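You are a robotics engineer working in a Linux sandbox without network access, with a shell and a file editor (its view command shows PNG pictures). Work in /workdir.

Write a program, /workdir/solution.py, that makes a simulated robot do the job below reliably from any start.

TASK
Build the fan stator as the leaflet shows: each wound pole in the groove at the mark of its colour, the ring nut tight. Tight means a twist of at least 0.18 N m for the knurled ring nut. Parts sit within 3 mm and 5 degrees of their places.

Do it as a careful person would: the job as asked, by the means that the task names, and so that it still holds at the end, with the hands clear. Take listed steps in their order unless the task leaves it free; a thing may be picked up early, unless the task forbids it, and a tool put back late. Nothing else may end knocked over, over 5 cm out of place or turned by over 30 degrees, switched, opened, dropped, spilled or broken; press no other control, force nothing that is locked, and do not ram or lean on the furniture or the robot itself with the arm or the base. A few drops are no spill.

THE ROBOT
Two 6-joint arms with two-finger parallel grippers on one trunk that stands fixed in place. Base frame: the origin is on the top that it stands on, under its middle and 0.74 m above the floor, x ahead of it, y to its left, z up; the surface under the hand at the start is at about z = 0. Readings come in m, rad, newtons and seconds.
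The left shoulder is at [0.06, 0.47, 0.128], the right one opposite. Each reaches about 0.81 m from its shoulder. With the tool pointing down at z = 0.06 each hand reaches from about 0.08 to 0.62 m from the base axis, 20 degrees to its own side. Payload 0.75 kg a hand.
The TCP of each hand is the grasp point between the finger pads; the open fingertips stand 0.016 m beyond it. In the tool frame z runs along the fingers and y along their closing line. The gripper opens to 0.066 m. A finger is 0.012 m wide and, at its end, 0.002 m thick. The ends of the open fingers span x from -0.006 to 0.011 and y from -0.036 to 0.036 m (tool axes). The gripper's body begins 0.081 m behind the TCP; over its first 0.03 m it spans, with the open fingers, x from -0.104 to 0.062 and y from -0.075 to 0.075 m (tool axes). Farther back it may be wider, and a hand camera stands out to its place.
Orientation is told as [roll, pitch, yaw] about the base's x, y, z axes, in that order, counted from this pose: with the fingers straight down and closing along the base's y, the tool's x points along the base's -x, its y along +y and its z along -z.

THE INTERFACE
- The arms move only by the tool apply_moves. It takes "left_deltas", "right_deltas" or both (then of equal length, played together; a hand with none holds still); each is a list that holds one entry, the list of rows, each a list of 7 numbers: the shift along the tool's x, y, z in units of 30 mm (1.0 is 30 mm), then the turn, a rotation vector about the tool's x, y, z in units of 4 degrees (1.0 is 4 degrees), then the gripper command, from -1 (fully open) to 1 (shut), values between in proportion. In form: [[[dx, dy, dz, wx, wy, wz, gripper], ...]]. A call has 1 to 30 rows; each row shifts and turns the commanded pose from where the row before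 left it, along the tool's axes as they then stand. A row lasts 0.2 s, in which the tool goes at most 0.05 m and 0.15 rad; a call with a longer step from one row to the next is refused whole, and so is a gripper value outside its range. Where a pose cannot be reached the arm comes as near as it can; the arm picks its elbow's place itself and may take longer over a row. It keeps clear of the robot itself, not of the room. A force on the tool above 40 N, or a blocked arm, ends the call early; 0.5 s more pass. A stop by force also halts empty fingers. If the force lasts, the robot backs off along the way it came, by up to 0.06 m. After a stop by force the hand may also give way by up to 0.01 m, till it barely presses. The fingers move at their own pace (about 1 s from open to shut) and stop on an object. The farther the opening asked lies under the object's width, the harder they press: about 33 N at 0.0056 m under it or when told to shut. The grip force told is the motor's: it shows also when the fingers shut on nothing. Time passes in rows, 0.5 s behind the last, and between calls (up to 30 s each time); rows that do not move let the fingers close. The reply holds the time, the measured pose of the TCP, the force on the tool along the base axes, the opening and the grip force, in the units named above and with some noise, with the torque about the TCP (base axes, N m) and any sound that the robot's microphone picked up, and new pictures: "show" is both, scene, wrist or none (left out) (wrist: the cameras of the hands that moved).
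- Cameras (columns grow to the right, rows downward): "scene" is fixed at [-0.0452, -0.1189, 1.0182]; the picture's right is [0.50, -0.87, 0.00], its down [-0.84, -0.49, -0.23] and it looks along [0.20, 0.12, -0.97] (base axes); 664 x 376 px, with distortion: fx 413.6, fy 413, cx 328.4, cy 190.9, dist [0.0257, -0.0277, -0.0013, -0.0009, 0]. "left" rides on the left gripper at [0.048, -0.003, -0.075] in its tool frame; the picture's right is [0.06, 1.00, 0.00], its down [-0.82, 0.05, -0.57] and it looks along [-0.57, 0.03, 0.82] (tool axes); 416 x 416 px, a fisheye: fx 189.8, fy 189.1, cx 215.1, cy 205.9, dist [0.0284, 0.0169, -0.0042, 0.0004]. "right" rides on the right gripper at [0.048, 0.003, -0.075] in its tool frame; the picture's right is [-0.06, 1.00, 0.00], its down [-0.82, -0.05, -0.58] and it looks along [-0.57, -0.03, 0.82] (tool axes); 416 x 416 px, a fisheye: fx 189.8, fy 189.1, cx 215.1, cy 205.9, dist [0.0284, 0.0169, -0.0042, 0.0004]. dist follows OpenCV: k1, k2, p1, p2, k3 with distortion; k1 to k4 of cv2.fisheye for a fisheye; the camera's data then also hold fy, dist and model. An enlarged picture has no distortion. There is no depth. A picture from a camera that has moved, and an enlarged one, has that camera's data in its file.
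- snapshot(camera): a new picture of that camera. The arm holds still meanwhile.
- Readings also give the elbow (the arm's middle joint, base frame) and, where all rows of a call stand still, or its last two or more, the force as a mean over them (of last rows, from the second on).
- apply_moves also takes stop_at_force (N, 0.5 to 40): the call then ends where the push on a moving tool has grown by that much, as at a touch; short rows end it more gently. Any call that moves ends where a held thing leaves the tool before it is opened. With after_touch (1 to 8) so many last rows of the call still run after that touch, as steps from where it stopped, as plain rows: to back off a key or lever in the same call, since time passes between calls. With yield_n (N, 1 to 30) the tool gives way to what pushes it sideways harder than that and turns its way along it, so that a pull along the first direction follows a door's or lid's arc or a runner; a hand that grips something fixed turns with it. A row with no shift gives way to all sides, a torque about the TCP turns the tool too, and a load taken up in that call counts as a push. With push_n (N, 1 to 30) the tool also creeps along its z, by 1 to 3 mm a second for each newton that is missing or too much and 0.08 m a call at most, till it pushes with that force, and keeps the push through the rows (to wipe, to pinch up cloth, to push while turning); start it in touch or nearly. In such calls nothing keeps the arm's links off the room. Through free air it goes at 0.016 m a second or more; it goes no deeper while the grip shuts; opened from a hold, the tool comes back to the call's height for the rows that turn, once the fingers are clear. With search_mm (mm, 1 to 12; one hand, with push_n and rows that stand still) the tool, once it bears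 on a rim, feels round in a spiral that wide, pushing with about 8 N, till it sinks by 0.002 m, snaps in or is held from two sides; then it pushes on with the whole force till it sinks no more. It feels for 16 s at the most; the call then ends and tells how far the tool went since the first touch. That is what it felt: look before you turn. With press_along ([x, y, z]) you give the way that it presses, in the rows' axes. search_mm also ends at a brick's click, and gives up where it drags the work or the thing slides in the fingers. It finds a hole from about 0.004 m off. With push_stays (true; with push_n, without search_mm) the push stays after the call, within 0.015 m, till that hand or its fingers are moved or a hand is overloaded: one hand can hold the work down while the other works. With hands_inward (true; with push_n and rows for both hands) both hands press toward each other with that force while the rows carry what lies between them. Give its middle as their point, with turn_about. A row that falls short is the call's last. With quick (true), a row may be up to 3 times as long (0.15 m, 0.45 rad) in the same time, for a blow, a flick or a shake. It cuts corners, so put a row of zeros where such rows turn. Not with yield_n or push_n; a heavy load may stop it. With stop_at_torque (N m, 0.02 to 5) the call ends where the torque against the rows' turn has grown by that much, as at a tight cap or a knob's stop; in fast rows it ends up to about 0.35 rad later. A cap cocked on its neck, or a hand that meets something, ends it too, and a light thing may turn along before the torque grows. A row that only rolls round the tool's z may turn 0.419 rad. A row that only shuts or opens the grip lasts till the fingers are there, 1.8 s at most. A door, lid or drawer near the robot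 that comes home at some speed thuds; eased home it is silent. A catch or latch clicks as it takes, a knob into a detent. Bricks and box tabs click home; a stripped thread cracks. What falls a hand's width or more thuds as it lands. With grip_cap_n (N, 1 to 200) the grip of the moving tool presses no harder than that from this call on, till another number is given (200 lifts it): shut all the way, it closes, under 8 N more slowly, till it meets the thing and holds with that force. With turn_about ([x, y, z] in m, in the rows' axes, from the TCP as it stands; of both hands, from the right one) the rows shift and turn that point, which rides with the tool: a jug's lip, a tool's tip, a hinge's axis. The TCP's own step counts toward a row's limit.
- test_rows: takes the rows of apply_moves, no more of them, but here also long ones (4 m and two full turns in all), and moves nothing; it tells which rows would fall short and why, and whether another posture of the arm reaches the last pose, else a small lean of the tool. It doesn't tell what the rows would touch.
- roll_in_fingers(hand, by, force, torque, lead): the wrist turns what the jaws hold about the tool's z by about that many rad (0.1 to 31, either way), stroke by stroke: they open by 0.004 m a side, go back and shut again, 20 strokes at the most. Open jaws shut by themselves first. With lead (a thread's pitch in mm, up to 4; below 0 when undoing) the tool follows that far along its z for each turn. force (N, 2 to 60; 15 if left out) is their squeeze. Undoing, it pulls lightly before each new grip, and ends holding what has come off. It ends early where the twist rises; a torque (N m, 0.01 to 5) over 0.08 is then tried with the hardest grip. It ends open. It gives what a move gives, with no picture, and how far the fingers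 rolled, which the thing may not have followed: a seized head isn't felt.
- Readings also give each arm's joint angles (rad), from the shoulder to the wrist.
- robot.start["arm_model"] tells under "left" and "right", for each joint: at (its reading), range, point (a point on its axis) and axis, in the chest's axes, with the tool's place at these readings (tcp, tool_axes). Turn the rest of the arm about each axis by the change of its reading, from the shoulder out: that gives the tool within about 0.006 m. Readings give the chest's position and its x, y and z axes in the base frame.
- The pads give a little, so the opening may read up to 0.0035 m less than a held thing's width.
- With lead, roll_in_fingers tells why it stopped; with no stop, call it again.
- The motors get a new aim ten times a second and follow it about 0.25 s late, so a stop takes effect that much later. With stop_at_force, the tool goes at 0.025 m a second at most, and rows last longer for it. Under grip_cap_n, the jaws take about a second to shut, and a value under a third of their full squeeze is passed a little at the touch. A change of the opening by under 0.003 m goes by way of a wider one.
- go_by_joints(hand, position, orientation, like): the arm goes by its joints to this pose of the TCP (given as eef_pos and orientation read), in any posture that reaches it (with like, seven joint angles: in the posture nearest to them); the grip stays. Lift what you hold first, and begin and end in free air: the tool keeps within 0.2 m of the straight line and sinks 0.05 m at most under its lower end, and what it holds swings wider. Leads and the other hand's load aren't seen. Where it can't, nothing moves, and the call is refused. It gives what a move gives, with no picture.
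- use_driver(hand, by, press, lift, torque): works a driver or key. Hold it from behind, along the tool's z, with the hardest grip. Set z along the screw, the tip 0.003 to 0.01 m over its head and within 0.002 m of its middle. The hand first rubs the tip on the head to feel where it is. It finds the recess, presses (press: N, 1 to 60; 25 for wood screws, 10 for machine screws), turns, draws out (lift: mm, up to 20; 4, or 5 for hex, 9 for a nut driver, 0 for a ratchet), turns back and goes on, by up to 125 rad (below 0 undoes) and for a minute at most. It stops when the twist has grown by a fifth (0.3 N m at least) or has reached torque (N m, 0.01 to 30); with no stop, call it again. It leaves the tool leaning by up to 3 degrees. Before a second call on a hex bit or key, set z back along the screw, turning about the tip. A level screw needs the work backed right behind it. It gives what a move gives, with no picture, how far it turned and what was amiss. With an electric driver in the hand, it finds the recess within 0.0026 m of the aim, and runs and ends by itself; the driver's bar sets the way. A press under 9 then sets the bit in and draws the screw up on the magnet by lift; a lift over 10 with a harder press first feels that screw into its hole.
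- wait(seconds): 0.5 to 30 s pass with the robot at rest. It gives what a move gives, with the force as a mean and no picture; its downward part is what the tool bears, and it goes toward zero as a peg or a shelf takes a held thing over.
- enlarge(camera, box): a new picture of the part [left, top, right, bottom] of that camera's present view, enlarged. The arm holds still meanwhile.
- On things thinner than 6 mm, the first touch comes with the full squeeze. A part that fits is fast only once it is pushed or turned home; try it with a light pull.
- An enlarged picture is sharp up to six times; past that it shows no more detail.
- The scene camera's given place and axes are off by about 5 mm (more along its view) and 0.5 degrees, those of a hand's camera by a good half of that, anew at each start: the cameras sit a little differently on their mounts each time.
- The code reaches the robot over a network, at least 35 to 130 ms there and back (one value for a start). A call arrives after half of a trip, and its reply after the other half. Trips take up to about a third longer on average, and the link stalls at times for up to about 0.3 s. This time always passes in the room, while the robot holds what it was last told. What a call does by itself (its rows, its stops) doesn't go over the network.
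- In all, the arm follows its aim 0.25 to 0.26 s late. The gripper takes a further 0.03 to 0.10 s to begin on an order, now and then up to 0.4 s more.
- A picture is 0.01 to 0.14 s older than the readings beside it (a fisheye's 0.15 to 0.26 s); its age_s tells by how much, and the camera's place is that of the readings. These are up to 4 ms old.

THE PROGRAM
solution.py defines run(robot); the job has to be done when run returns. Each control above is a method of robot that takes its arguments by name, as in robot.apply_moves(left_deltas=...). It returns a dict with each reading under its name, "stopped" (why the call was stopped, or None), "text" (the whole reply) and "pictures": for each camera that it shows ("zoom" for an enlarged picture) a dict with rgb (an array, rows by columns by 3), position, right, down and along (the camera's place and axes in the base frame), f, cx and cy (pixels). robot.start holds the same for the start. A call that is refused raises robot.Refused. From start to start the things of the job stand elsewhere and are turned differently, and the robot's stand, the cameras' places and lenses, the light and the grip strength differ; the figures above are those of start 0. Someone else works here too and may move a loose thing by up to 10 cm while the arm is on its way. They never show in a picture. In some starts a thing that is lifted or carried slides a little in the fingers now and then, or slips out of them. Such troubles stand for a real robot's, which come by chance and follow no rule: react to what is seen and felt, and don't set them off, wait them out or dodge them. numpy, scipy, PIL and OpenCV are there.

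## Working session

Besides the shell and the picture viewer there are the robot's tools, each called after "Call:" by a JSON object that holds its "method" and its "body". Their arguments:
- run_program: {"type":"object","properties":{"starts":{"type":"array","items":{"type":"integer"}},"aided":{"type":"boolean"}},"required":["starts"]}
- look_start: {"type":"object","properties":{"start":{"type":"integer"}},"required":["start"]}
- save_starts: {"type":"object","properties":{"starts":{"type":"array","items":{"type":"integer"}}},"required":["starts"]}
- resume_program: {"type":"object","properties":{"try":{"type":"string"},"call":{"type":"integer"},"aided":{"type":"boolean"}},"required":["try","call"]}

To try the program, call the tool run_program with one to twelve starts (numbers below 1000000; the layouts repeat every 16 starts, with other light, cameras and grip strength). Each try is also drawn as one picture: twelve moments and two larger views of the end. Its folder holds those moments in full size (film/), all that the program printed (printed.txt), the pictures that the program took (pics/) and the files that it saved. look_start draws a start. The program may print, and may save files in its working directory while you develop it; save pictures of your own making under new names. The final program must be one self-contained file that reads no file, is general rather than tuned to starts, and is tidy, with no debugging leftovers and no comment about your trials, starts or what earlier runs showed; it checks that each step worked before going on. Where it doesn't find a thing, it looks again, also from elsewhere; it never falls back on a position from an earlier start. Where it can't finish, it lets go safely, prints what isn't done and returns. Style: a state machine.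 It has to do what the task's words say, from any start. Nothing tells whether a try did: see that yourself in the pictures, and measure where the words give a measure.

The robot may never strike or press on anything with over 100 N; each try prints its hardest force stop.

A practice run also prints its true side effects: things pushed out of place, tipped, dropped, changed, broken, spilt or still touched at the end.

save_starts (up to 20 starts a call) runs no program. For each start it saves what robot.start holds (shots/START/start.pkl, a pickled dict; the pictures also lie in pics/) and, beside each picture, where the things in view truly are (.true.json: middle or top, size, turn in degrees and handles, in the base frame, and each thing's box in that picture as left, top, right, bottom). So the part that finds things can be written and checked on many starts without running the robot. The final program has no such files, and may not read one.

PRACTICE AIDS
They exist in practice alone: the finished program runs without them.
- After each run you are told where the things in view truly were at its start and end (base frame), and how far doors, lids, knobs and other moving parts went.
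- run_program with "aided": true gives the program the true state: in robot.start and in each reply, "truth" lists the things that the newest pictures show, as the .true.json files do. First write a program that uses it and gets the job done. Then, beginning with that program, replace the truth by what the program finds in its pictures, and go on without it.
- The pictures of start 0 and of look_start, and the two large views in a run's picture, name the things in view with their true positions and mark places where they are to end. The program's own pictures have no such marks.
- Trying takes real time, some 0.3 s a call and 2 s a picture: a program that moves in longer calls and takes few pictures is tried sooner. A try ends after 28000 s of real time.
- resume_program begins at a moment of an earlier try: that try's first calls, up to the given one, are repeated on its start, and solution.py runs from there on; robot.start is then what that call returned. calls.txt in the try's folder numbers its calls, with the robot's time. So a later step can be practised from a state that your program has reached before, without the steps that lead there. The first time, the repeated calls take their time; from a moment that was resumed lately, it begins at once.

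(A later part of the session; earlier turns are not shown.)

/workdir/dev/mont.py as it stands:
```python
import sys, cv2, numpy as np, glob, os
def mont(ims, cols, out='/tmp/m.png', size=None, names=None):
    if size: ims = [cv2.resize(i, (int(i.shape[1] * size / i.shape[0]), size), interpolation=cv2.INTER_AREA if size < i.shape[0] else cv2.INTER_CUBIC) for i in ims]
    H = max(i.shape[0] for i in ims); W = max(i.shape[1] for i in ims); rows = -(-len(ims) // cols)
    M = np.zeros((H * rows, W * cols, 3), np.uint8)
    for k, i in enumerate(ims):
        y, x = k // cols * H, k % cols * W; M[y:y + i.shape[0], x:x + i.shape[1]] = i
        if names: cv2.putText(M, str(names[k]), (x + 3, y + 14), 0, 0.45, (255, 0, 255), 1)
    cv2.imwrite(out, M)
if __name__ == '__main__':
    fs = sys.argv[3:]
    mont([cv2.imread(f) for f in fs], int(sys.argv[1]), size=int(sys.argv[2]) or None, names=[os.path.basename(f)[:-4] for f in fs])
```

Call:
{"method": "run_program", "body": {"starts": [60,61,62,63,77,78,93,94], "aided": true}}

```text
start 60: the program ran to its end; ended at 985 s after 667 calls; force stops 0; side effects: none; picture: runs/067_start60/film.png
truly, at the start (base frame, m): red wound pole middle [0.292, 0.216, 0.031], turned -49.0 degrees; yellow wound pole middle [0.048, 0.176, 0.023], turned 39.0 degrees; blue wound pole middle [0.224, -0.191, 0.031], turned -162.0 degrees; red wound pole middle [0.138, 0.149, 0.023], turned -125.0 degrees; yellow wound pole middle [0.361, -0.352, 0.023], turned 131.0 degrees; blue wound pole middle [0.331, 0.29, 0.031], turned -31.0 degrees; red wound pole middle [0.111, -0.111, 0.023], turned -30.0 degrees; yellow wound pole middle [0.289, 0.106, 0.031], turned 76.0 degrees; blue wound pole middle [0.129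, 0.214, 0.023], turned 0.0 degrees; connection ring middle [0.33, -0.148, 0.013], turned -65.0 degrees; knurled ring nut middle [0.314, -0.234, 0.015], turned 130.0 degrees; stator leaflet middle [0.526, 0.008, 0.133], turned -101.0 degrees; stator hub stand middle [0.27, -0.01, 0.034], turned -90.0 degrees; pole board middle [0.27, 0.205, 0.004], turned -90.0 degrees; ring board middle [0.271, -0.207, 0.004], turned -88.0 degrees; grease tin middle [0.66, -0.51, 0.03], turned -78.0 degrees
truly, at the end (base frame, m): red wound pole middle [0.29, 0.023, 0.041], turned 60.0 degrees; yellow wound pole middle [0.239, -0.036, 0.041], turned -140.0 degrees; blue wound pole middle [0.24, 0.015, 0.041], turned 139.0 degrees; red wound pole middle [0.23, -0.011, 0.041], turned -180.0 degrees; yellow wound pole middle [0.307, -0.024, 0.041], turned -20.0 degrees; blue wound pole middle [0.263, -0.049, 0.041], turned -100.0 degrees; red wound pole middle [0.289, -0.045, 0.041], turned -60.0 degrees; yellow wound pole middle [0.263, 0.028, 0.041], turned 100.0 degrees; blue wound pole middle [0.307, 0.002, 0.041], turned 19.0 degrees; connection ring middle [0.27, -0.011, 0.048], turned -6.0 degrees; knurled ring nut middle [0.27, -0.011, 0.059], turned -25.0 degrees; ring board middle [0.271, -0.207, 0.004], turned -88.0 degrees; pole board middle [0.27, 0.205, 0.004], turned -90.0 degrees; flux tin middle [0.59, -0.59, 0.018], turned -78.0 degrees; varnish tin middle [0.64, 0.52, 0.06], turned -78.0 degrees; grease tin middle [0.66, -0.51, 0.03], turned -78.0 degrees
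An arm was held up: stopped in row 9 (left hand): the held thing left the tool; the commanded pose is now the measured one
The blue pole has slipped out of the fingers.
An arm was held up: stopped in row 8 (right hand): the held thing left the tool; the commanded pose is now the measured one
The blue pole has slipped out of the fingers.
The stator is built, and the ring nut is tight with 0.24 N m.

start 61: the program ran to its end; ended at 954 s after 585 calls; force stops 0; side effects: none; picture: runs/067_start61/film.png
truly, at the start (base frame, m): red wound pole middle [0.345, 0.172, 0.031], turned -105.0 degrees; yellow wound pole middle [0.194, 0.26, 0.031], turned -30.0 degrees; blue wound pole middle [0.271, -0.336, 0.031], turned -6.0 degrees; red wound pole middle [0.176, 0.079, 0.012], turned -65.0 degrees; yellow wound pole middle [0.1, -0.325, 0.023], turned -131.0 degrees; blue wound pole middle [0.3, 0.315, 0.023], turned 124.0 degrees; red wound pole middle [0.201, -0.231, 0.031], turned 54.0 degrees; yellow wound pole middle [0.344, 0.102, 0.031], turned -84.0 degrees; blue wound pole middle [0.121, 0.141, 0.023], turned -129.0 degrees; connection ring middle [0.327, -0.243, 0.013], turned -19.0 degrees; knurled ring nut middle [0.355, -0.396, 0.012], turned 92.0 degrees; pole board middle [0.288, 0.179, 0.004], turned -83.0 degrees; ring board middle [0.28, -0.298, 0.004], turned -84.0 degrees; varnish tin middle [0.64, 0.47, 0.06], turned -78.0 degrees; flux tin middle [0.59, -0.64, 0.018], turned -78.0 degrees
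truly, at the end (base frame, m): red wound pole middle [0.29, -0.026, 0.041], turned 60.0 degrees; yellow wound pole middle [0.307, -0.073, 0.041], turned -20.0 degrees; blue wound pole middle [0.308, -0.046, 0.041], turned 20.0 degrees; red wound pole middle [0.231, -0.06, 0.041], turned -180.0 degrees; yellow wound pole middle [0.263, -0.021, 0.041], turned 100.0 degrees; blue wound pole middle [0.246, 0.243, 0.012], turned -120.0 degrees; red wound pole middle [0.29, -0.094, 0.041], turned -60.0 degrees; yellow wound pole middle [0.24, -0.085, 0.041], turned -140.0 degrees; blue wound pole middle [0.264, -0.099, 0.041], turned -100.0 degrees; connection ring middle [0.229, 0.271, 0.019], turned 25.0 degrees; knurled ring nut middle [0.355, -0.396, 0.012], turned 92.0 degrees; ring board middle [0.28, -0.298, 0.004], turned -84.0 degrees; pole board middle [0.289, 0.129, 0.004], turned -75.0 degrees; flux tin middle [0.59, -0.64, 0.018], turned -78.0 degrees; grease tin middle [0.66, -0.56, 0.03], turned -78.0 degrees; stator hub stand middle [0.27, -0.06, 0.034], turned -90.0 degrees
The left arm has no room to unfold and stays where it is.
An arm was held up: stopped in row 14 (right hand): the held thing left the tool; the commanded pose is now the measured one
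The connection ring has slipped out of the fingers.
Not done, because a blue pole could not be brought to the hub. Still to fit: blue pole, connection ring, ring nut - the nut is not tight.

start 62: the program ran to its end; ended at 1434 s after 797 calls; force stops 0; side effects: none; picture: runs/067_start62/film.png
truly, at the start (base frame, m): red wound pole middle [0.242, 0.152, 0.031], turned -75.0 degrees; yellow wound pole middle [0.08, 0.319, 0.023], turned -37.0 degrees; blue wound pole middle [0.086, -0.277, 0.019], turned 87.0 degrees; red wound pole middle [0.158, 0.107, 0.031], turned -140.0 degrees; yellow wound pole middle [0.196, -0.3, 0.031], turned 98.0 degrees; blue wound pole middle [0.373, 0.318, 0.023], turned -12.0 degrees; red wound pole middle [0.064, -0.167, 0.023], turned 31.0 degrees; yellow wound pole middle [0.262, 0.067, 0.031], turned 75.0 degrees; blue wound pole middle [0.03, 0.182, 0.023], turned -118.0 degrees; connection ring middle [0.245, -0.229, 0.013], turned -74.0 degrees; knurled ring nut middle [0.257, -0.303, 0.015], turned 82.0 degrees; ring board middle [0.22, -0.275, 0.004], turned -90.0 degrees; varnish tin middle [0.59, 0.47, 0.06], turned -78.0 degrees; stator hub stand middle [0.22, -0.06, 0.034], turned -90.0 degrees; stator leaflet middle [0.485, -0.041, 0.133], turned -87.0 degrees; pole board middle [0.239, 0.155, 0.004], turned -99.0 degrees
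truly, at the end (base frame, m): red wound pole middle [0.24, -0.094, 0.041], turned -60.0 degrees; yellow wound pole middle [0.189, -0.086, 0.041], turned -140.0 degrees; blue wound pole middle [0.257, -0.046, 0.041], turned 21.0 degrees; red wound pole middle [0.18, -0.06, 0.041], turned -180.0 degrees; yellow wound pole middle [0.257, -0.073, 0.041], turned -19.0 degrees; blue wound pole middle [0.374, 0.323, 0.023], turned -8.0 degrees; red wound pole middle [0.24, -0.026, 0.041], turned 60.0 degrees; yellow wound pole middle [0.213, -0.02, 0.041], turned 100.0 degrees; blue wound pole middle [0.189, -0.034, 0.041], turned 140.0 degrees; connection ring middle [0.282, 0.099, 0.035], turned -150.0 degrees; knurled ring nut middle [0.257, -0.303, 0.015], turned 82.0 degrees; ring board middle [0.22, -0.275, 0.004], turned -90.0 degrees; grease tin middle [0.61, -0.56, 0.03], turned -78.0 degrees; flux tin middle [0.54, -0.64, 0.018], turned -78.0 degrees; varnish tin middle [0.59, 0.47, 0.06], turned -78.0 degrees; stator leaflet middle [0.485, -0.041, 0.133], turned -87.0 degrees
The left arm has no room to unfold and stays where it is.
An arm was held up: the arm fell short
Not done, because a blue pole could not be brought to the hub. Still to fit: blue pole, connection ring, ring nut - the nut is not tight.

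start 63: the program ran to its end; ended at 841 s after 541 calls; force stops 0; side effects: none; picture: runs/067_start63/film.png
truly, at the start (base frame, m): red wound pole middle [0.359, 0.193, 0.026], turned -172.0 degrees; yellow wound pole middle [0.302, 0.311, 0.031], turned -88.0 degrees; blue wound pole middle [0.13, -0.217, 0.023], turned -26.0 degrees; red wound pole middle [0.223, 0.145, 0.031], turned -15.0 degrees; yellow wound pole middle [0.197, -0.247, 0.031], turned -79.0 degrees; blue wound pole middle [0.476, 0.28, 0.023], turned -43.0 degrees; red wound pole middle [0.191, -0.131, 0.031], turned -70.0 degrees; yellow wound pole middle [0.291, 0.117, 0.031], turned 31.0 degrees; blue wound pole middle [0.226, 0.273, 0.031], turned 18.0 degrees; connection ring middle [0.33, -0.184, 0.013], turned 55.0 degrees; knurled ring nut middle [0.323, -0.304, 0.015], turned 168.0 degrees; ring board middle [0.277, -0.21, 0.004], turned -86.0 degrees; stator hub stand middle [0.27, -0.01, 0.034], turned -90.0 degrees; stator leaflet middle [0.538, -0.014, 0.133], turned -98.0 degrees; pole board middle [0.264, 0.222, 0.004], turned -111.0 degrees
truly, at the end (base frame, m): red wound pole middle [0.289, 0.019, 0.041], turned 59.0 degrees; yellow wound pole middle [0.239, -0.04, 0.041], turned -140.0 degrees; blue wound pole middle [0.262, -0.055, 0.041], turned -101.0 degrees; red wound pole middle [0.23, -0.014, 0.041], turned 178.0 degrees; yellow wound pole middle [0.262, 0.023, 0.041], turned 100.0 degrees; blue wound pole middle [0.239, 0.01, 0.041], turned 139.0 degrees; red wound pole middle [0.288, -0.049, 0.041], turned -60.0 degrees; yellow wound pole middle [0.306, -0.029, 0.041], turned -20.0 degrees; blue wound pole middle [0.307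, -0.002, 0.041], turned 20.0 degrees; connection ring middle [0.269, -0.015, 0.048], turned -3.0 degrees; knurled ring nut middle [0.269, -0.015, 0.059], turned -74.0 degrees; ring board middle [0.277, -0.21, 0.004], turned -86.0 degrees; pole board middle [0.264, 0.222, 0.004], turned -111.0 degrees; varnish tin middle [0.64, 0.52, 0.06], turned -78.0 degrees; flux tin middle [0.59, -0.59, 0.018], turned -78.0 degrees; grease tin middle [0.66, -0.51, 0.03], turned -78.0 degrees
The stator is built, and the ring nut is tight with 0.32 N m.

start 77: the program ran to its end; ended at 1049 s after 637 calls; force stops 0; side effects: none; picture: runs/067_start77/film.png
truly, at the start (base frame, m): red wound pole middle [0.345, 0.172, 0.031], turned -105.0 degrees; yellow wound pole middle [0.195, 0.26, 0.031], turned -30.0 degrees; blue wound pole middle [0.271, -0.336, 0.031], turned -6.0 degrees; red wound pole middle [0.176, 0.079, 0.012], turned -65.0 degrees; yellow wound pole middle [0.1, -0.325, 0.023], turned -131.0 degrees; blue wound pole middle [0.3, 0.315, 0.023], turned 124.0 degrees; red wound pole middle [0.201, -0.231, 0.031], turned 54.0 degrees; yellow wound pole middle [0.344, 0.102, 0.031], turned -84.0 degrees; blue wound pole middle [0.121, 0.141, 0.023], turned -129.0 degrees; connection ring middle [0.327, -0.243, 0.013], turned -19.0 degrees; knurled ring nut middle [0.355, -0.396, 0.012], turned 92.0 degrees; pole board middle [0.288, 0.179, 0.004], turned -83.0 degrees; ring board middle [0.28, -0.298, 0.004], turned -84.0 degrees; flux tin middle [0.59, -0.64, 0.018], turned -78.0 degrees; grease tin middle [0.66, -0.56, 0.03], turned -78.0 degrees; varnish tin middle [0.64, 0.47, 0.06], turned -78.0 degrees
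truly, at the end (base frame, m): red wound pole middle [0.29, -0.026, 0.041], turned 60.0 degrees; yellow wound pole middle [0.307, -0.073, 0.041], turned -20.0 degrees; blue wound pole middle [0.308, -0.046, 0.041], turned 20.0 degrees; red wound pole middle [0.231, -0.06, 0.041], turned 180.0 degrees; yellow wound pole middle [0.263, -0.021, 0.041], turned 100.0 degrees; blue wound pole middle [0.259, 0.282, 0.024], turned -84.0 degrees; red wound pole middle [0.289, -0.094, 0.041], turned -60.0 degrees; yellow wound pole middle [0.24, -0.085, 0.041], turned -141.0 degrees; blue wound pole middle [0.264, -0.099, 0.041], turned -100.0 degrees; connection ring middle [0.247, 0.143, 0.035], turned -81.0 degrees; knurled ring nut middle [0.355, -0.396, 0.012], turned 92.0 degrees; ring board middle [0.28, -0.298, 0.004], turned -84.0 degrees; pole board middle [0.288, 0.174, 0.004], turned -83.0 degrees; flux tin middle [0.59, -0.64, 0.018], turned -78.0 degrees; grease tin middle [0.66, -0.56, 0.03], turned -78.0 degrees; stator hub stand middle [0.27, -0.06, 0.034], turned -90.0 degrees
The left arm has no room to unfold and stays where it is.
An arm was held up: stopped in row 10 (right hand): the held thing left the tool; the commanded pose is now the measured one
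The blue pole has slipped out of the fingers.
Not done, because a blue pole could not be brought to the hub. Still to fit: blue pole, connection ring, ring nut - the nut is not tight.

start 78: the program ran to its end; ended at 674 s after 409 calls; force stops 0; side effects: none; picture: runs/067_start78/film.png
truly, at the start (base frame, m): red wound pole middle [0.242, 0.151, 0.031], turned -75.0 degrees; yellow wound pole middle [0.081, 0.319, 0.023], turned -37.0 degrees; blue wound pole middle [0.086, -0.277, 0.019], turned 87.0 degrees; red wound pole middle [0.158, 0.107, 0.031], turned -140.0 degrees; yellow wound pole middle [0.196, -0.3, 0.031], turned 98.0 degrees; blue wound pole middle [0.373, 0.318, 0.023], turned -12.0 degrees; red wound pole middle [0.064, -0.167, 0.023], turned 31.0 degrees; yellow wound pole middle [0.262, 0.067, 0.031], turned 75.0 degrees; blue wound pole middle [0.03, 0.182, 0.023], turned -118.0 degrees; connection ring middle [0.245, -0.229, 0.013], turned -74.0 degrees; knurled ring nut middle [0.257, -0.303, 0.015], turned 82.0 degrees; ring board middle [0.22, -0.275, 0.004], turned -90.0 degrees; varnish tin middle [0.59, 0.47, 0.06], turned -78.0 degrees; grease tin middle [0.61, -0.56, 0.03], turned -78.0 degrees; pole board middle [0.239, 0.155, 0.004], turned -99.0 degrees
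truly, at the end (base frame, m): red wound pole middle [0.24, -0.094, 0.041], turned -60.0 degrees; yellow wound pole middle [0.081, 0.217, 0.023], turned -38.0 degrees; blue wound pole middle [0.086, -0.277, 0.019], turned 87.0 degrees; red wound pole middle [0.181, -0.06, 0.041], turned 180.0 degrees; yellow wound pole middle [0.257, -0.073, 0.041], turned -20.0 degrees; blue wound pole middle [0.33, 0.13, 0.013], turned -97.0 degrees; red wound pole middle [0.24, -0.025, 0.041], turned 60.0 degrees; yellow wound pole middle [0.19, -0.085, 0.041], turned -140.0 degrees; blue wound pole middle [0.094, -0.136, 0.023], turned -150.0 degrees; connection ring middle [0.084, 0.081, 0.027], turned -140.0 degrees; knurled ring nut middle [0.257, -0.303, 0.015], turned 82.0 degrees; ring board middle [0.22, -0.275, 0.004], turned -90.0 degrees; flux tin middle [0.54, -0.64, 0.018], turned -78.0 degrees; grease tin middle [0.61, -0.56, 0.03], turned -78.0 degrees; varnish tin middle [0.59, 0.47, 0.06], turned -78.0 degrees; stator leaflet middle [0.485, -0.041, 0.133], turned -87.0 degrees
The left arm has no room to unfold and stays where it is.
Not done, because a yellow pole could not be brought to the hub. Still to fit: yellow pole, blue pole, blue pole, blue pole, connection ring, ring nut - the nut is not tight.

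start 93: the program ran to its end; ended at 1134 s after 680 calls; force stops 0; side effects: none; picture: runs/067_start93/film.png
truly, at the start (base frame, m): red wound pole middle [0.345, 0.172, 0.031], turned -105.0 degrees; yellow wound pole middle [0.194, 0.26, 0.031], turned -30.0 degrees; blue wound pole middle [0.271, -0.336, 0.031], turned -6.0 degrees; red wound pole middle [0.176, 0.079, 0.012], turned -65.0 degrees; yellow wound pole middle [0.1, -0.325, 0.023], turned -131.0 degrees; blue wound pole middle [0.3, 0.315, 0.023], turned 124.0 degrees; red wound pole middle [0.201, -0.231, 0.031], turned 54.0 degrees; yellow wound pole middle [0.344, 0.102, 0.031], turned -84.0 degrees; blue wound pole middle [0.121, 0.141, 0.023], turned -129.0 degrees; connection ring middle [0.327, -0.243, 0.013], turned -19.0 degrees; knurled ring nut middle [0.355, -0.396, 0.012], turned 92.0 degrees; ring board middle [0.28, -0.298, 0.004], turned -84.0 degrees; pole board middle [0.288, 0.179, 0.004], turned -83.0 degrees; varnish tin middle [0.64, 0.47, 0.06], turned -78.0 degrees
truly, at the end (base frame, m): red wound pole middle [0.29, -0.094, 0.041], turned -60.0 degrees; yellow wound pole middle [0.307, -0.073, 0.041], turned -19.0 degrees; blue wound pole middle [0.308, -0.046, 0.041], turned 20.0 degrees; red wound pole middle [0.29, -0.026, 0.041], turned 60.0 degrees; yellow wound pole middle [0.263, -0.021, 0.041], turned 100.0 degrees; blue wound pole middle [0.288, 0.292, 0.013], turned -171.0 degrees; red wound pole middle [0.231, -0.06, 0.041], turned 180.0 degrees; yellow wound pole middle [0.24, -0.085, 0.041], turned -140.0 degrees; blue wound pole middle [0.264, -0.099, 0.041], turned -100.0 degrees; connection ring middle [0.283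, 0.262, 0.025], turned 64.0 degrees; knurled ring nut middle [0.355, -0.396, 0.012], turned 92.0 degrees; ring board middle [0.28, -0.298, 0.004], turned -84.0 degrees; pole board middle [0.288, 0.179, 0.004], turned -83.0 degrees; varnish tin middle [0.64, 0.47, 0.06], turned -78.0 degrees; flux tin middle [0.59, -0.64, 0.018], turned -78.0 degrees; grease tin middle [0.66, -0.56, 0.03], turned -78.0 degrees
The left arm has no room to unfold and stays where it is.
An arm was held up: stopped in row 8 (right hand): the held thing left the tool; the commanded pose is now the measured one
The red pole has slipped out of the fingers.
An arm was held up: stopped in row 21 (right hand): the held thing left the tool; the commanded pose is now the measured one
The connection ring has slipped out of the fingers.
Not done, because a blue pole could not be brought to the hub. Still to fit: blue pole, connection ring, ring nut - the nut is not tight.

start 94: the program ran to its end; ended at 673 s after 433 calls; force stops 0; side effects: none; picture: runs/067_start94/film.png
truly, at the start (base frame, m): red wound pole middle [0.242, 0.151, 0.031], turned -75.0 degrees; yellow wound pole middle [0.081, 0.319, 0.023], turned -37.0 degrees; blue wound pole middle [0.086, -0.277, 0.019], turned 87.0 degrees; red wound pole middle [0.158, 0.107, 0.031], turned -140.0 degrees; yellow wound pole middle [0.196, -0.3, 0.031], turned 98.0 degrees; blue wound pole middle [0.373, 0.318, 0.023], turned -12.0 degrees; red wound pole middle [0.064, -0.167, 0.023], turned 31.0 degrees; yellow wound pole middle [0.262, 0.067, 0.031], turned 75.0 degrees; blue wound pole middle [0.03, 0.182, 0.023], turned -118.0 degrees; connection ring middle [0.245, -0.229, 0.013], turned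 -74.0 degrees; knurled ring nut middle [0.257, -0.303, 0.015], turned 82.0 degrees; ring board middle [0.22, -0.275, 0.004], turned -90.0 degrees; varnish tin middle [0.59, 0.47, 0.06], turned -78.0 degrees; stator leaflet middle [0.485, -0.041, 0.133], turned -87.0 degrees; stator hub stand middle [0.22, -0.06, 0.034], turned -90.0 degrees; pole board middle [0.239, 0.155, 0.004], turned -99.0 degrees
truly, at the end (base frame, m): red wound pole middle [0.24, -0.094, 0.041], turned -60.0 degrees; yellow wound pole middle [0.081, 0.264, 0.023], turned -40.0 degrees; blue wound pole middle [0.086, -0.277, 0.019], turned 87.0 degrees; red wound pole middle [0.181, -0.059, 0.041], turned 180.0 degrees; yellow wound pole middle [0.19, -0.085, 0.041], turned -140.0 degrees; blue wound pole middle [0.343, 0.213, 0.013], turned -98.0 degrees; red wound pole middle [0.24, -0.026, 0.041], turned 60.0 degrees; yellow wound pole middle [0.213, -0.021, 0.041], turned 101.0 degrees; blue wound pole middle [0.03, 0.182, 0.023], turned -118.0 degrees; connection ring middle [0.378, 0.257, 0.005], turned 137.0 degrees; knurled ring nut middle [0.257, -0.303, 0.015], turned 82.0 degrees; ring board middle [0.22, -0.275, 0.004], turned -90.0 degrees; varnish tin middle [0.59, 0.47, 0.06], turned -78.0 degrees; grease tin middle [0.61, -0.56, 0.03], turned -78.0 degrees; flux tin middle [0.54, -0.64, 0.018], turned -78.0 degrees; pole board middle [0.239, 0.154, 0.004], turned -99.0 degrees
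The left arm has no room to unfold and stays where it is.
An arm was held up: stopped in row 9 (right hand): the held thing left the tool; the commanded pose is now the measured one
The red pole has slipped out of the fingers.
An arm was held up: stopped in row 10 (right hand): the held thing left the tool; the commanded pose is now the measured one
The yellow pole has slipped out of the fingers.
An arm was held up: stopped in row 9 (right hand): the held thing left the tool; the commanded pose is now the measured one
The yellow pole has slipped out of the fingers.
An arm was held up: stopped in row 11 (right hand): the held thing left the tool; the commanded pose is now the measured one
The connection ring has slipped out of the fingers.
Not done, because a yellow pole could not be brought to the hub. Still to fit: yellow pole, blue pole, blue pole, blue pole, connection ring, ring nut - the nut is not tight.
```

```bash
cd /workdir; cat > dev/rk.sh <<'X'
#!/bin/bash
# rake digest of a run
awk '/STROKE/{f=1} f' /workdir/runs/$1/log.txt | grep "STROKE\|PRINT\|PLAN (\|STATE survey\|tipR" | sed -E "s/\[[-0-9. ]{30,}\] \[[-0-9 ]{10,}\]//; s/ cpu.*//; s/'//g; s/ t[0-9]+\]/]/; s/  +/ /g" | awk '/tipR/{t=$0; next} {if(t){print t; t=""} print}' | cut -c1-${2:-170}
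X
chmod +x dev/rk.sh; dev/rk.sh 067_start61 | tail -42; echo; dev/rk.sh 067_start93 | tail -40
```

```text
[456] PLAN (0.7, right, connection ring, [245 126 34], up, [0.2 -1.0 0.0], z, [0.3 1.0 -0.0], y, [0 0 1], [-5 -20 5], op 24, seat)
[466] STROKE blue pole slope 38 tip R 0.786 z 0.032 top R 0.767..0.773 z 0.045 [1.298 0.995 0.716 -0.019 0.523 1.595]
[467] tipR 785.8 z 74.6 [([0.285, 0.28, 0.019], 76)]
[469] STROKE blue pole slope 35 tip R 0.801 z 0.025 top R 0.781..0.787 z 0.037 [1.313 1.064 0.640 -0.051 0.488 -1.509]
[475] tipR 743.3 z 84.0 [([0.287, 0.287, 0.018], 67)]
[478] STROKE blue pole slope 34 tip R 0.812 z 0.026 top R 0.774..0.796 z 0.036 [1.307 1.084 0.621 -0.045 0.450 -1.518]
[479] tipR 810.1 z 61.5 [([0.287, 0.287, 0.018], 67)]
[481] STROKE blue pole slope 33 tip R 0.812 z 0.027 top R 0.774..0.797 z 0.037 [1.306 1.087 0.615 -0.044 0.454 -1.518]
[484] tipR 754.9 z 81.7 [([0.282, 0.292, 0.017], 73)]
[488] STROKE blue pole slope 33 tip R 0.815 z 0.027 top R 0.793..0.799 z 0.036 [1.317 1.101 0.602 -0.047 0.444 -1.515]
[489] tipR 813.1 z 60.2 [([0.282, 0.292, 0.017], 73)]
[491] STROKE blue pole slope 33 tip R 0.815 z 0.027 top R 0.793..0.799 z 0.036 [1.315 1.100 0.603 -0.047 0.444 -1.515]
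[494] tipR 757.9 z 74.0 [([0.283, 0.291, 0.013], 87)]
[511] STROKE blue pole slope 28 tip R 0.828 z 0.026 top R 0.793..0.813 z 0.035 [1.304 1.172 0.518 -0.031 0.369 1.605]
[511] PLAN (0.6, right, connection ring, [141 98 21], up, [-1.0 0.0 -0.0], z, [1.0 0.3 -0.0], y, [-0 0 -1], [-20 -5 5], op 24, seat)
[522] STROKE blue pole slope 28 tip R 0.828 z 0.026 top R 0.793..0.813 z 0.035 [1.312 1.182 0.506 -0.050 0.363 1.627]
[523] tipR 825.8 z 67.6 [([0.283, 0.291, 0.013], 87)]
[525] STROKE blue pole slope 28 tip R 0.828 z 0.024 top R 0.792..0.812 z 0.033 [1.311 1.181 0.515 -0.052 0.355 1.629]
[529] tipR 768.9 z 63.4 [([0.267, 0.261, 0.013], 86)]
[532] STROKE blue pole slope 38 tip R 0.788 z 0.024 top R 0.756..0.774 z 0.036 [1.324 1.025 0.692 -0.039 0.517 1.620]
[533] tipR 784.0 z 58.1 [([0.267, 0.261, 0.013], 86)]
[535] STROKE blue pole slope 38 tip R 0.787 z 0.022 top R 0.755..0.773 z 0.033 [1.323 1.032 0.681 -0.038 0.530 1.619]
[538] tipR 729.8 z 78.5 []
[554] PLAN (7.4, right, blue pole, [243 242 11], up, [0.3 -0.9 0.0], z, [-1.0 0.3 -0.0], y, [-0 -0 -1], [44 1 22], op 59, (stand, [119 -107 12], [0.3 -1.0 0.0]))
[557] STROKE blue pole slope 48 tip R 0.744 z 0.018 top R 0.724..0.732 z 0.032 [1.344 0.918 0.805 -0.028 0.686 -1.530]
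[557] PLAN (0.5, right, connection ring, [135 62 25], up, [-0.9 -0.3 -0.0], z, [1.0 0.3 -0.0], y, [0 0 1], [-20 -5 5], op 24, seat)
[566] STROKE blue pole slope 48 tip R 0.744 z 0.018 top R 0.724..0.732 z 0.032 [1.331 0.927 0.786 -0.013 0.704 1.591]
[569] STROKE blue pole slope 48 tip R 0.744 z 0.020 top R 0.724..0.733 z 0.034 [1.347 0.925 0.786 -0.029 0.698 -1.528]
[573] tipR 766.5 z 55.4 []
[575] PRINT An arm was held up: stopped in row 14 (right hand): the held thing left the tool; the commanded pose is now the measured one
[575] PRINT The connection ring has slipped out of the fingers.
[580] STROKE blue pole slope 46 tip R 0.735 z 0.030 top R 0.724..0.733 z 0.034 [1.334 0.832 0.949 -0.019 0.593 1.597]
[584] STATE survey real 1066
[584] STROKE blue pole slope 46 tip R 0.735 z 0.031 top R 0.727..0.734 z 0.032 [1.345 0.840 0.927 -0.029 0.616 -1.529]
[584] STATE survey real 1072
[584] STROKE blue pole slope 46 tip R 0.735 z 0.031 top R 0.727..0.734 z 0.032 [1.345 0.840 0.927 -0.029 0.616 -1.529]
[584] STATE survey real 1079
[584] STROKE blue pole slope 46 tip R 0.735 z 0.031 top R 0.727..0.734 z 0.032 [1.345 0.840 0.927 -0.029 0.616 -1.529]
[584] STATE survey real 1084
[584] STATE survey real 1090
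[584] STATE survey real 1094
[585] PRINT Not done, because a blue pole could not be brought to the hub. Still to fit: blue pole, connection ring, ring nut - the nut is not tight.

[424] STROKE blue pole slope 20 tip R 0.844 z 0.038 top R 0.818..0.835 z 0.042 [1.293 1.202 0.528 -0.081 0.190 -1.486]
[424] PLAN (3.6, right, connection ring, [327 -238 15], up, [0.0 0.0 1.0], z, [0.7 -0.3 -0.7], y, [0 1 0], [2 -1 7], op 66, (stand, [318 -232 35], [-0.9 0.3 -0.0]))
[445] STROKE blue pole slope 20 tip R 0.844 z 0.038 top R 0.818..0.835 z 0.042 [1.293 1.202 0.528 -0.081 0.190 -1.486]
[445] PLAN (0.5, right, connection ring, [314 -233 37], up, [-0.9 0.3 -0.0], z, [1.0 -0.3 0.0], y, [0 0 -1], [-20 5 5], op 24, seat)
[455] STROKE blue pole slope 19 tip R 0.844 z 0.038 top R 0.818..0.835 z 0.042 [1.282 1.200 0.547 -0.030 0.156 1.602]
[456] tipR 842.1 z 80.7 [([0.3, 0.315, 0.023], 0)]
[458] STROKE blue pole slope 19 tip R 0.845 z 0.040 top R 0.818..0.835 z 0.044 [1.283 1.205 0.529 -0.026 0.168 1.598]
[463] tipR 785.3 z 78.4 [([0.289, 0.283, 0.02], 56)]
[466] STROKE blue pole slope 34 tip R 0.811 z 0.025 top R 0.772..0.796 z 0.036 [1.287 1.087 0.616 -0.012 0.453 1.585]
[467] tipR 810.0 z 61.7 [([0.289, 0.283, 0.02], 56)]
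[469] STROKE blue pole slope 34 tip R 0.809 z 0.027 top R 0.770..0.794 z 0.038 [1.286 1.076 0.623 -0.010 0.465 1.583]
[472] tipR 751.1 z 86.9 [([0.287, 0.285, 0.019], 64)]
[475] STROKE blue pole slope 34 tip R 0.810 z 0.028 top R 0.771..0.794 z 0.038 [1.295 1.070 0.638 -0.021 0.456 1.596]
[476] tipR 806.9 z 59.7 [([0.287, 0.285, 0.019], 64)]
[478] STROKE blue pole slope 34 tip R 0.809 z 0.027 top R 0.771..0.794 z 0.037 [1.294 1.070 0.641 -0.022 0.454 1.597]
[480] tipR 823.2 z 67.6 [([0.287, 0.285, 0.019], 64)]
[482] PRINT An arm was held up: stopped in row 21 (right hand): the held thing left the tool; the commanded pose is now the measured one
[482] PRINT The connection ring has slipped out of the fingers.
[488] STATE survey real 901
[513] STATE survey real 944
[537] STATE survey real 988
[562] STATE survey real 1036
[591] STATE survey real 1088
[621] STATE survey real 1148
[647] STATE survey real 1196
[674] STATE survey real 1252
[680] PRINT Not done, because a blue pole could not be brought to the hub. Still to fit: blue pole, connection ring, ring nut - the nut is not tight.
```

```bash
cd /workdir; dev/rk.sh 067_start62 130 | grep -v "z [5-9][0-9]\.[0-9] \[\]" | head -14; echo ...; dev/rk.sh 067_start62 130 | tail -6; echo; dev/rk.sh 067_start78 150 | tail -22; echo; dev/rk.sh 067_start77 150 | tail -16;
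```

```text
[272] STROKE yellow pole slope 33 tip R 0.808 z 0.035 top R 0.777..0.794 z 0.045 [1.536 1.075 0.616 0.007 0.456 -1.580]
[272] PLAN (3.6, right, connection ring, [245 -232 13], up, [-0.0 0.0 1.0], z, [0.7 -0.3 -0.7], y, [0 1 0], [2 -1 7], op 66, (stan
[293] STROKE yellow pole slope 33 tip R 0.808 z 0.035 top R 0.777..0.794 z 0.045 [1.536 1.075 0.616 0.007 0.456 -1.580]
[293] PLAN (0.5, right, connection ring, [246 -213 34], up, [-0.9 0.4 -0.0], z, [1.0 -0.3 0.0], y, [0 0 1], [-20 5 5], op 24, seat
[302] STROKE yellow pole slope 33 tip R 0.808 z 0.035 top R 0.777..0.794 z 0.045 [1.537 1.080 0.606 0.006 0.460 -1.578]
[303] tipR 806.4 z 76.4 [([0.373, 0.318, 0.023], 0)]
[305] STROKE yellow pole slope 33 tip R 0.807 z 0.035 top R 0.776..0.792 z 0.045 [1.535 1.068 0.629 0.008 0.449 -1.581]
[308] tipR 750.4 z 91.2 [([0.373, 0.318, 0.023], 0)]
[313] STROKE blue pole slope 16 tip R 0.849 z 0.046 top R 0.841..0.855 z 0.045 [1.179 1.217 0.531 0.067 0.102 -1.639]
[314] tipR 845.8 z 83.0 [([0.373, 0.318, 0.023], 0)]
[316] STROKE blue pole slope 16 tip R 0.849 z 0.047 top R 0.841..0.854 z 0.047 [1.179 1.218 0.524 0.063 0.108 -1.635]
[321] tipR 793.5 z 89.4 [([0.374, 0.32, 0.023], 0)]
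[324] STROKE blue pole slope 18 tip R 0.848 z 0.049 top R 0.843..0.857 z 0.046 [1.180 1.205 0.524 0.043 0.148 -1.616]
[325] tipR 845.0 z 86.0 [([0.374, 0.32, 0.023], 0)]
...
[796] STROKE none blue pole
[796] STATE survey real 1601
[796] STATE survey real 1605
[796] STATE survey real 1608
[796] STATE survey real 1611
[797] PRINT Not done, because a blue pole could not be brought to the hub. Still to fit: blue pole, connection ring, ring nut - th

[304] tipR 782.3 z 69.6 [([0.345, 0.256, 0.012], 90)]
[307] STROKE blue pole slope 37 tip R 0.794 z 0.025 top R 0.768..0.780 z 0.035 [1.177 1.041 0.669 0.022 0.506 -1.598]
[308] tipR 790.6 z 57.8 [([0.345, 0.256, 0.012], 90)]
[310] STROKE blue pole slope 38 tip R 0.793 z 0.023 top R 0.767..0.779 z 0.034 [1.177 1.047 0.659 0.022 0.520 -1.598]
[313] tipR 736.6 z 98.5 []
[316] STROKE blue pole slope 48 tip R 0.746 z 0.019 top R 0.727..0.734 z 0.032 [1.160 0.928 0.790 0.015 0.691 -1.592]
[317] tipR 742.0 z 33.3 []
[320] STROKE blue pole slope 48 tip R 0.745 z 0.022 top R 0.726..0.733 z 0.035 [1.159 0.918 0.799 0.014 0.691 -1.591]
[323] tipR 687.6 z 93.5 []
[326] STROKE blue pole slope 50 tip R 0.710 z 0.020 top R 0.692..0.698 z 0.033 [1.147 0.771 1.072 0.015 0.593 -1.593]
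[330] STROKE blue pole slope 49 tip R 0.709 z 0.021 top R 0.692..0.697 z 0.035 [1.147 0.765 1.075 0.014 0.594 -1.591]
[338] STROKE yellow pole slope 45 tip R 0.754 z 0.033 top R 0.723..0.740 z 0.045 [1.538 0.908 0.805 0.002 0.651 -1.574]
[341] STROKE yellow pole slope 46 tip R 0.754 z 0.033 top R 0.723..0.740 z 0.045 [1.537 0.907 0.807 0.002 0.651 -1.574]
[343] tipR 773.3 z 78.7 []
[366] PLAN (4.4, right, blue pole, [34 182 22], up, [0.0 0.0 1.0], z, [-0.0 -0.7 -0.7], y, [-1 0 0], [47 -2 38], op 28, (stand, [96 -137 23], [0.0 0.0
[393] STATE survey real 780
[396] STATE survey real 788
[399] STATE survey real 797
[402] STATE survey real 807
[405] STATE survey real 821
[408] STATE survey real 831
[409] PRINT Not done, because a yellow pole could not be brought to the hub. Still to fit: yellow pole, blue pole, blue pole, blue pole, connection ri

[507] STROKE blue pole slope 35 tip R 0.808 z 0.023 top R 0.788..0.792 z 0.031 [1.328 1.087 0.623 -0.038 0.464 -1.525]
[510] tipR 752.4 z 80.2 [([0.259, 0.282, 0.024], 90)]
[528] STATE survey real 968
[554] STATE survey real 1013
[584] STATE survey real 1072
[609] STATE survey real 1116
[625] STROKE blue pole slope 34 tip R 0.804 z 0.031 top R 0.783..0.790 z 0.040 [1.341 1.064 0.637 -0.044 0.463 -1.518]
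[625] PLAN (1.2, right, connection ring, [258 171 12], up, [-0.2 0.9 -0.3], z, [-0.3 -1.0 0.0], y, [0 0 1], [5 20 5], op 24, seat)
[630] STROKE blue pole slope 34 tip R 0.804 z 0.031 top R 0.783..0.790 z 0.040 [1.341 1.064 0.637 -0.044 0.463 -1.518]
[630] PLAN (1.4, right, connection ring, [251 157 12], up, [0.4 0.7 -0.6], z, [-0.9 -0.5 0.0], y, [0 0 1], [18 10 5], op 24, seat)
[633] STROKE blue pole slope 34 tip R 0.794 z 0.038 top R 0.783..0.790 z 0.040 [1.342 0.985 0.769 -0.050 0.411 -1.511]
[633] PLAN (0.8, right, connection ring, [245 145 33], up, [-1.0 -0.0 0.0], z, [0.9 0.5 -0.0], y, [0 0 1], [-18 -11 5], op 24, seat)
[636] STATE survey real 1179
[636] STATE survey real 1182
[636] STATE survey real 1186
[637] PRINT Not done, because a blue pole could not be brought to the hub. Still to fit: blue pole, connection ring, ring nut - the nut is not tight.
```

```bash
cd /workdir; cat dev/layouts.py | head -30; python dev/mont.py 2 800 runs/067_start61/film/11_*.png runs/067_start78/film/11_*.png; ls runs/067_start61/film
```

```text
import json,glob,pickle
import numpy as np
def layout(i):
    T={}
    for f in glob.glob(f'/workdir/shots/{i}/pics/*.true.json')+glob.glob(f'/workdir/shots/{i}/*.true.json'):
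        d=json.load(open(f))
        d=d if isinstance(d,list) else d.get('things',d)
        for t in d: T[(t['name'],tuple(t['centre']))]=t
    return list(T.values())
if __name__=='__main__':
    import matplotlib; matplotlib.use('Agg')
00_0s.png
01_44s.png
02_71s.png
03_113s.png
04_166s.png
05_231s.png
06_294s.png
07_408s.png
08_562s.png
09_735s.png
10_817s.png
11_954s.png
```

```bash
cd /workdir; ls; ls src dev keep | head -100; wc -l src/*.py; df -h /workdir | tail -1
```

```text
dev
keep
pics
runs
shots
solution.py
src
start0
dev:
__pycache__
an1.py
ba.py
base.py
build.py
cal1.py
cal2.py
col1.py
col2.py
data1.py
drawlay.py
drive.py
ed.py
fit.py
fithub.py
fithub2.py
fitpole.py
harness.py
k1.py
k2.py
k3.py
layouts.py
ld.py
lib.py
m1.py
mont.py
off.py
plot.py
res.sh
rk.sh
show.py
st_ins.py
state_x1.pkl
stub.py
t1.py
t_ex.py
t_flip.py
t_hub.py
t_load.py
t_mast.py
t_mc.py
t_nut.py
t_pins.py
t_plan.py
t_plan2.py
t_pole.py
t_rake.py
t_rake2.py
t_rake3.py
t_round.py
t_self.py
t_valley.py
t_why.py
t_why2.py
t_yaw.py
v_ex.py
walls.py
x1.py
x10.py
x11.py
x2.py
x3.py
x4.py
x5.py
x6.py
x7.py
x8.py
x9.py
x_rake.py
x_twist.py

keep:
sol_043.py
sol_053pre.py
sol_063.py
sol_067.py
src_043
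src_062
src_063

src:
a_geometry.py
b_shapes.py
c_camera.py
d_finders.py
e_arm.py
f_calibration.py
g_bench.py
h_lookout.py
i_planner.py
m_job.py
    86 src/a_geometry.py
   187 src/b_shapes.py
   236 src/c_camera.py
   176 src/d_finders.py
   275 src/e_arm.py
    32 src/f_calibration.py
   239 src/g_bench.py
   244 src/h_lookout.py
   302 src/i_planner.py
   631 src/m_job.py
  2408 total
/dev/vda        252G   59G   23G  73% /
```

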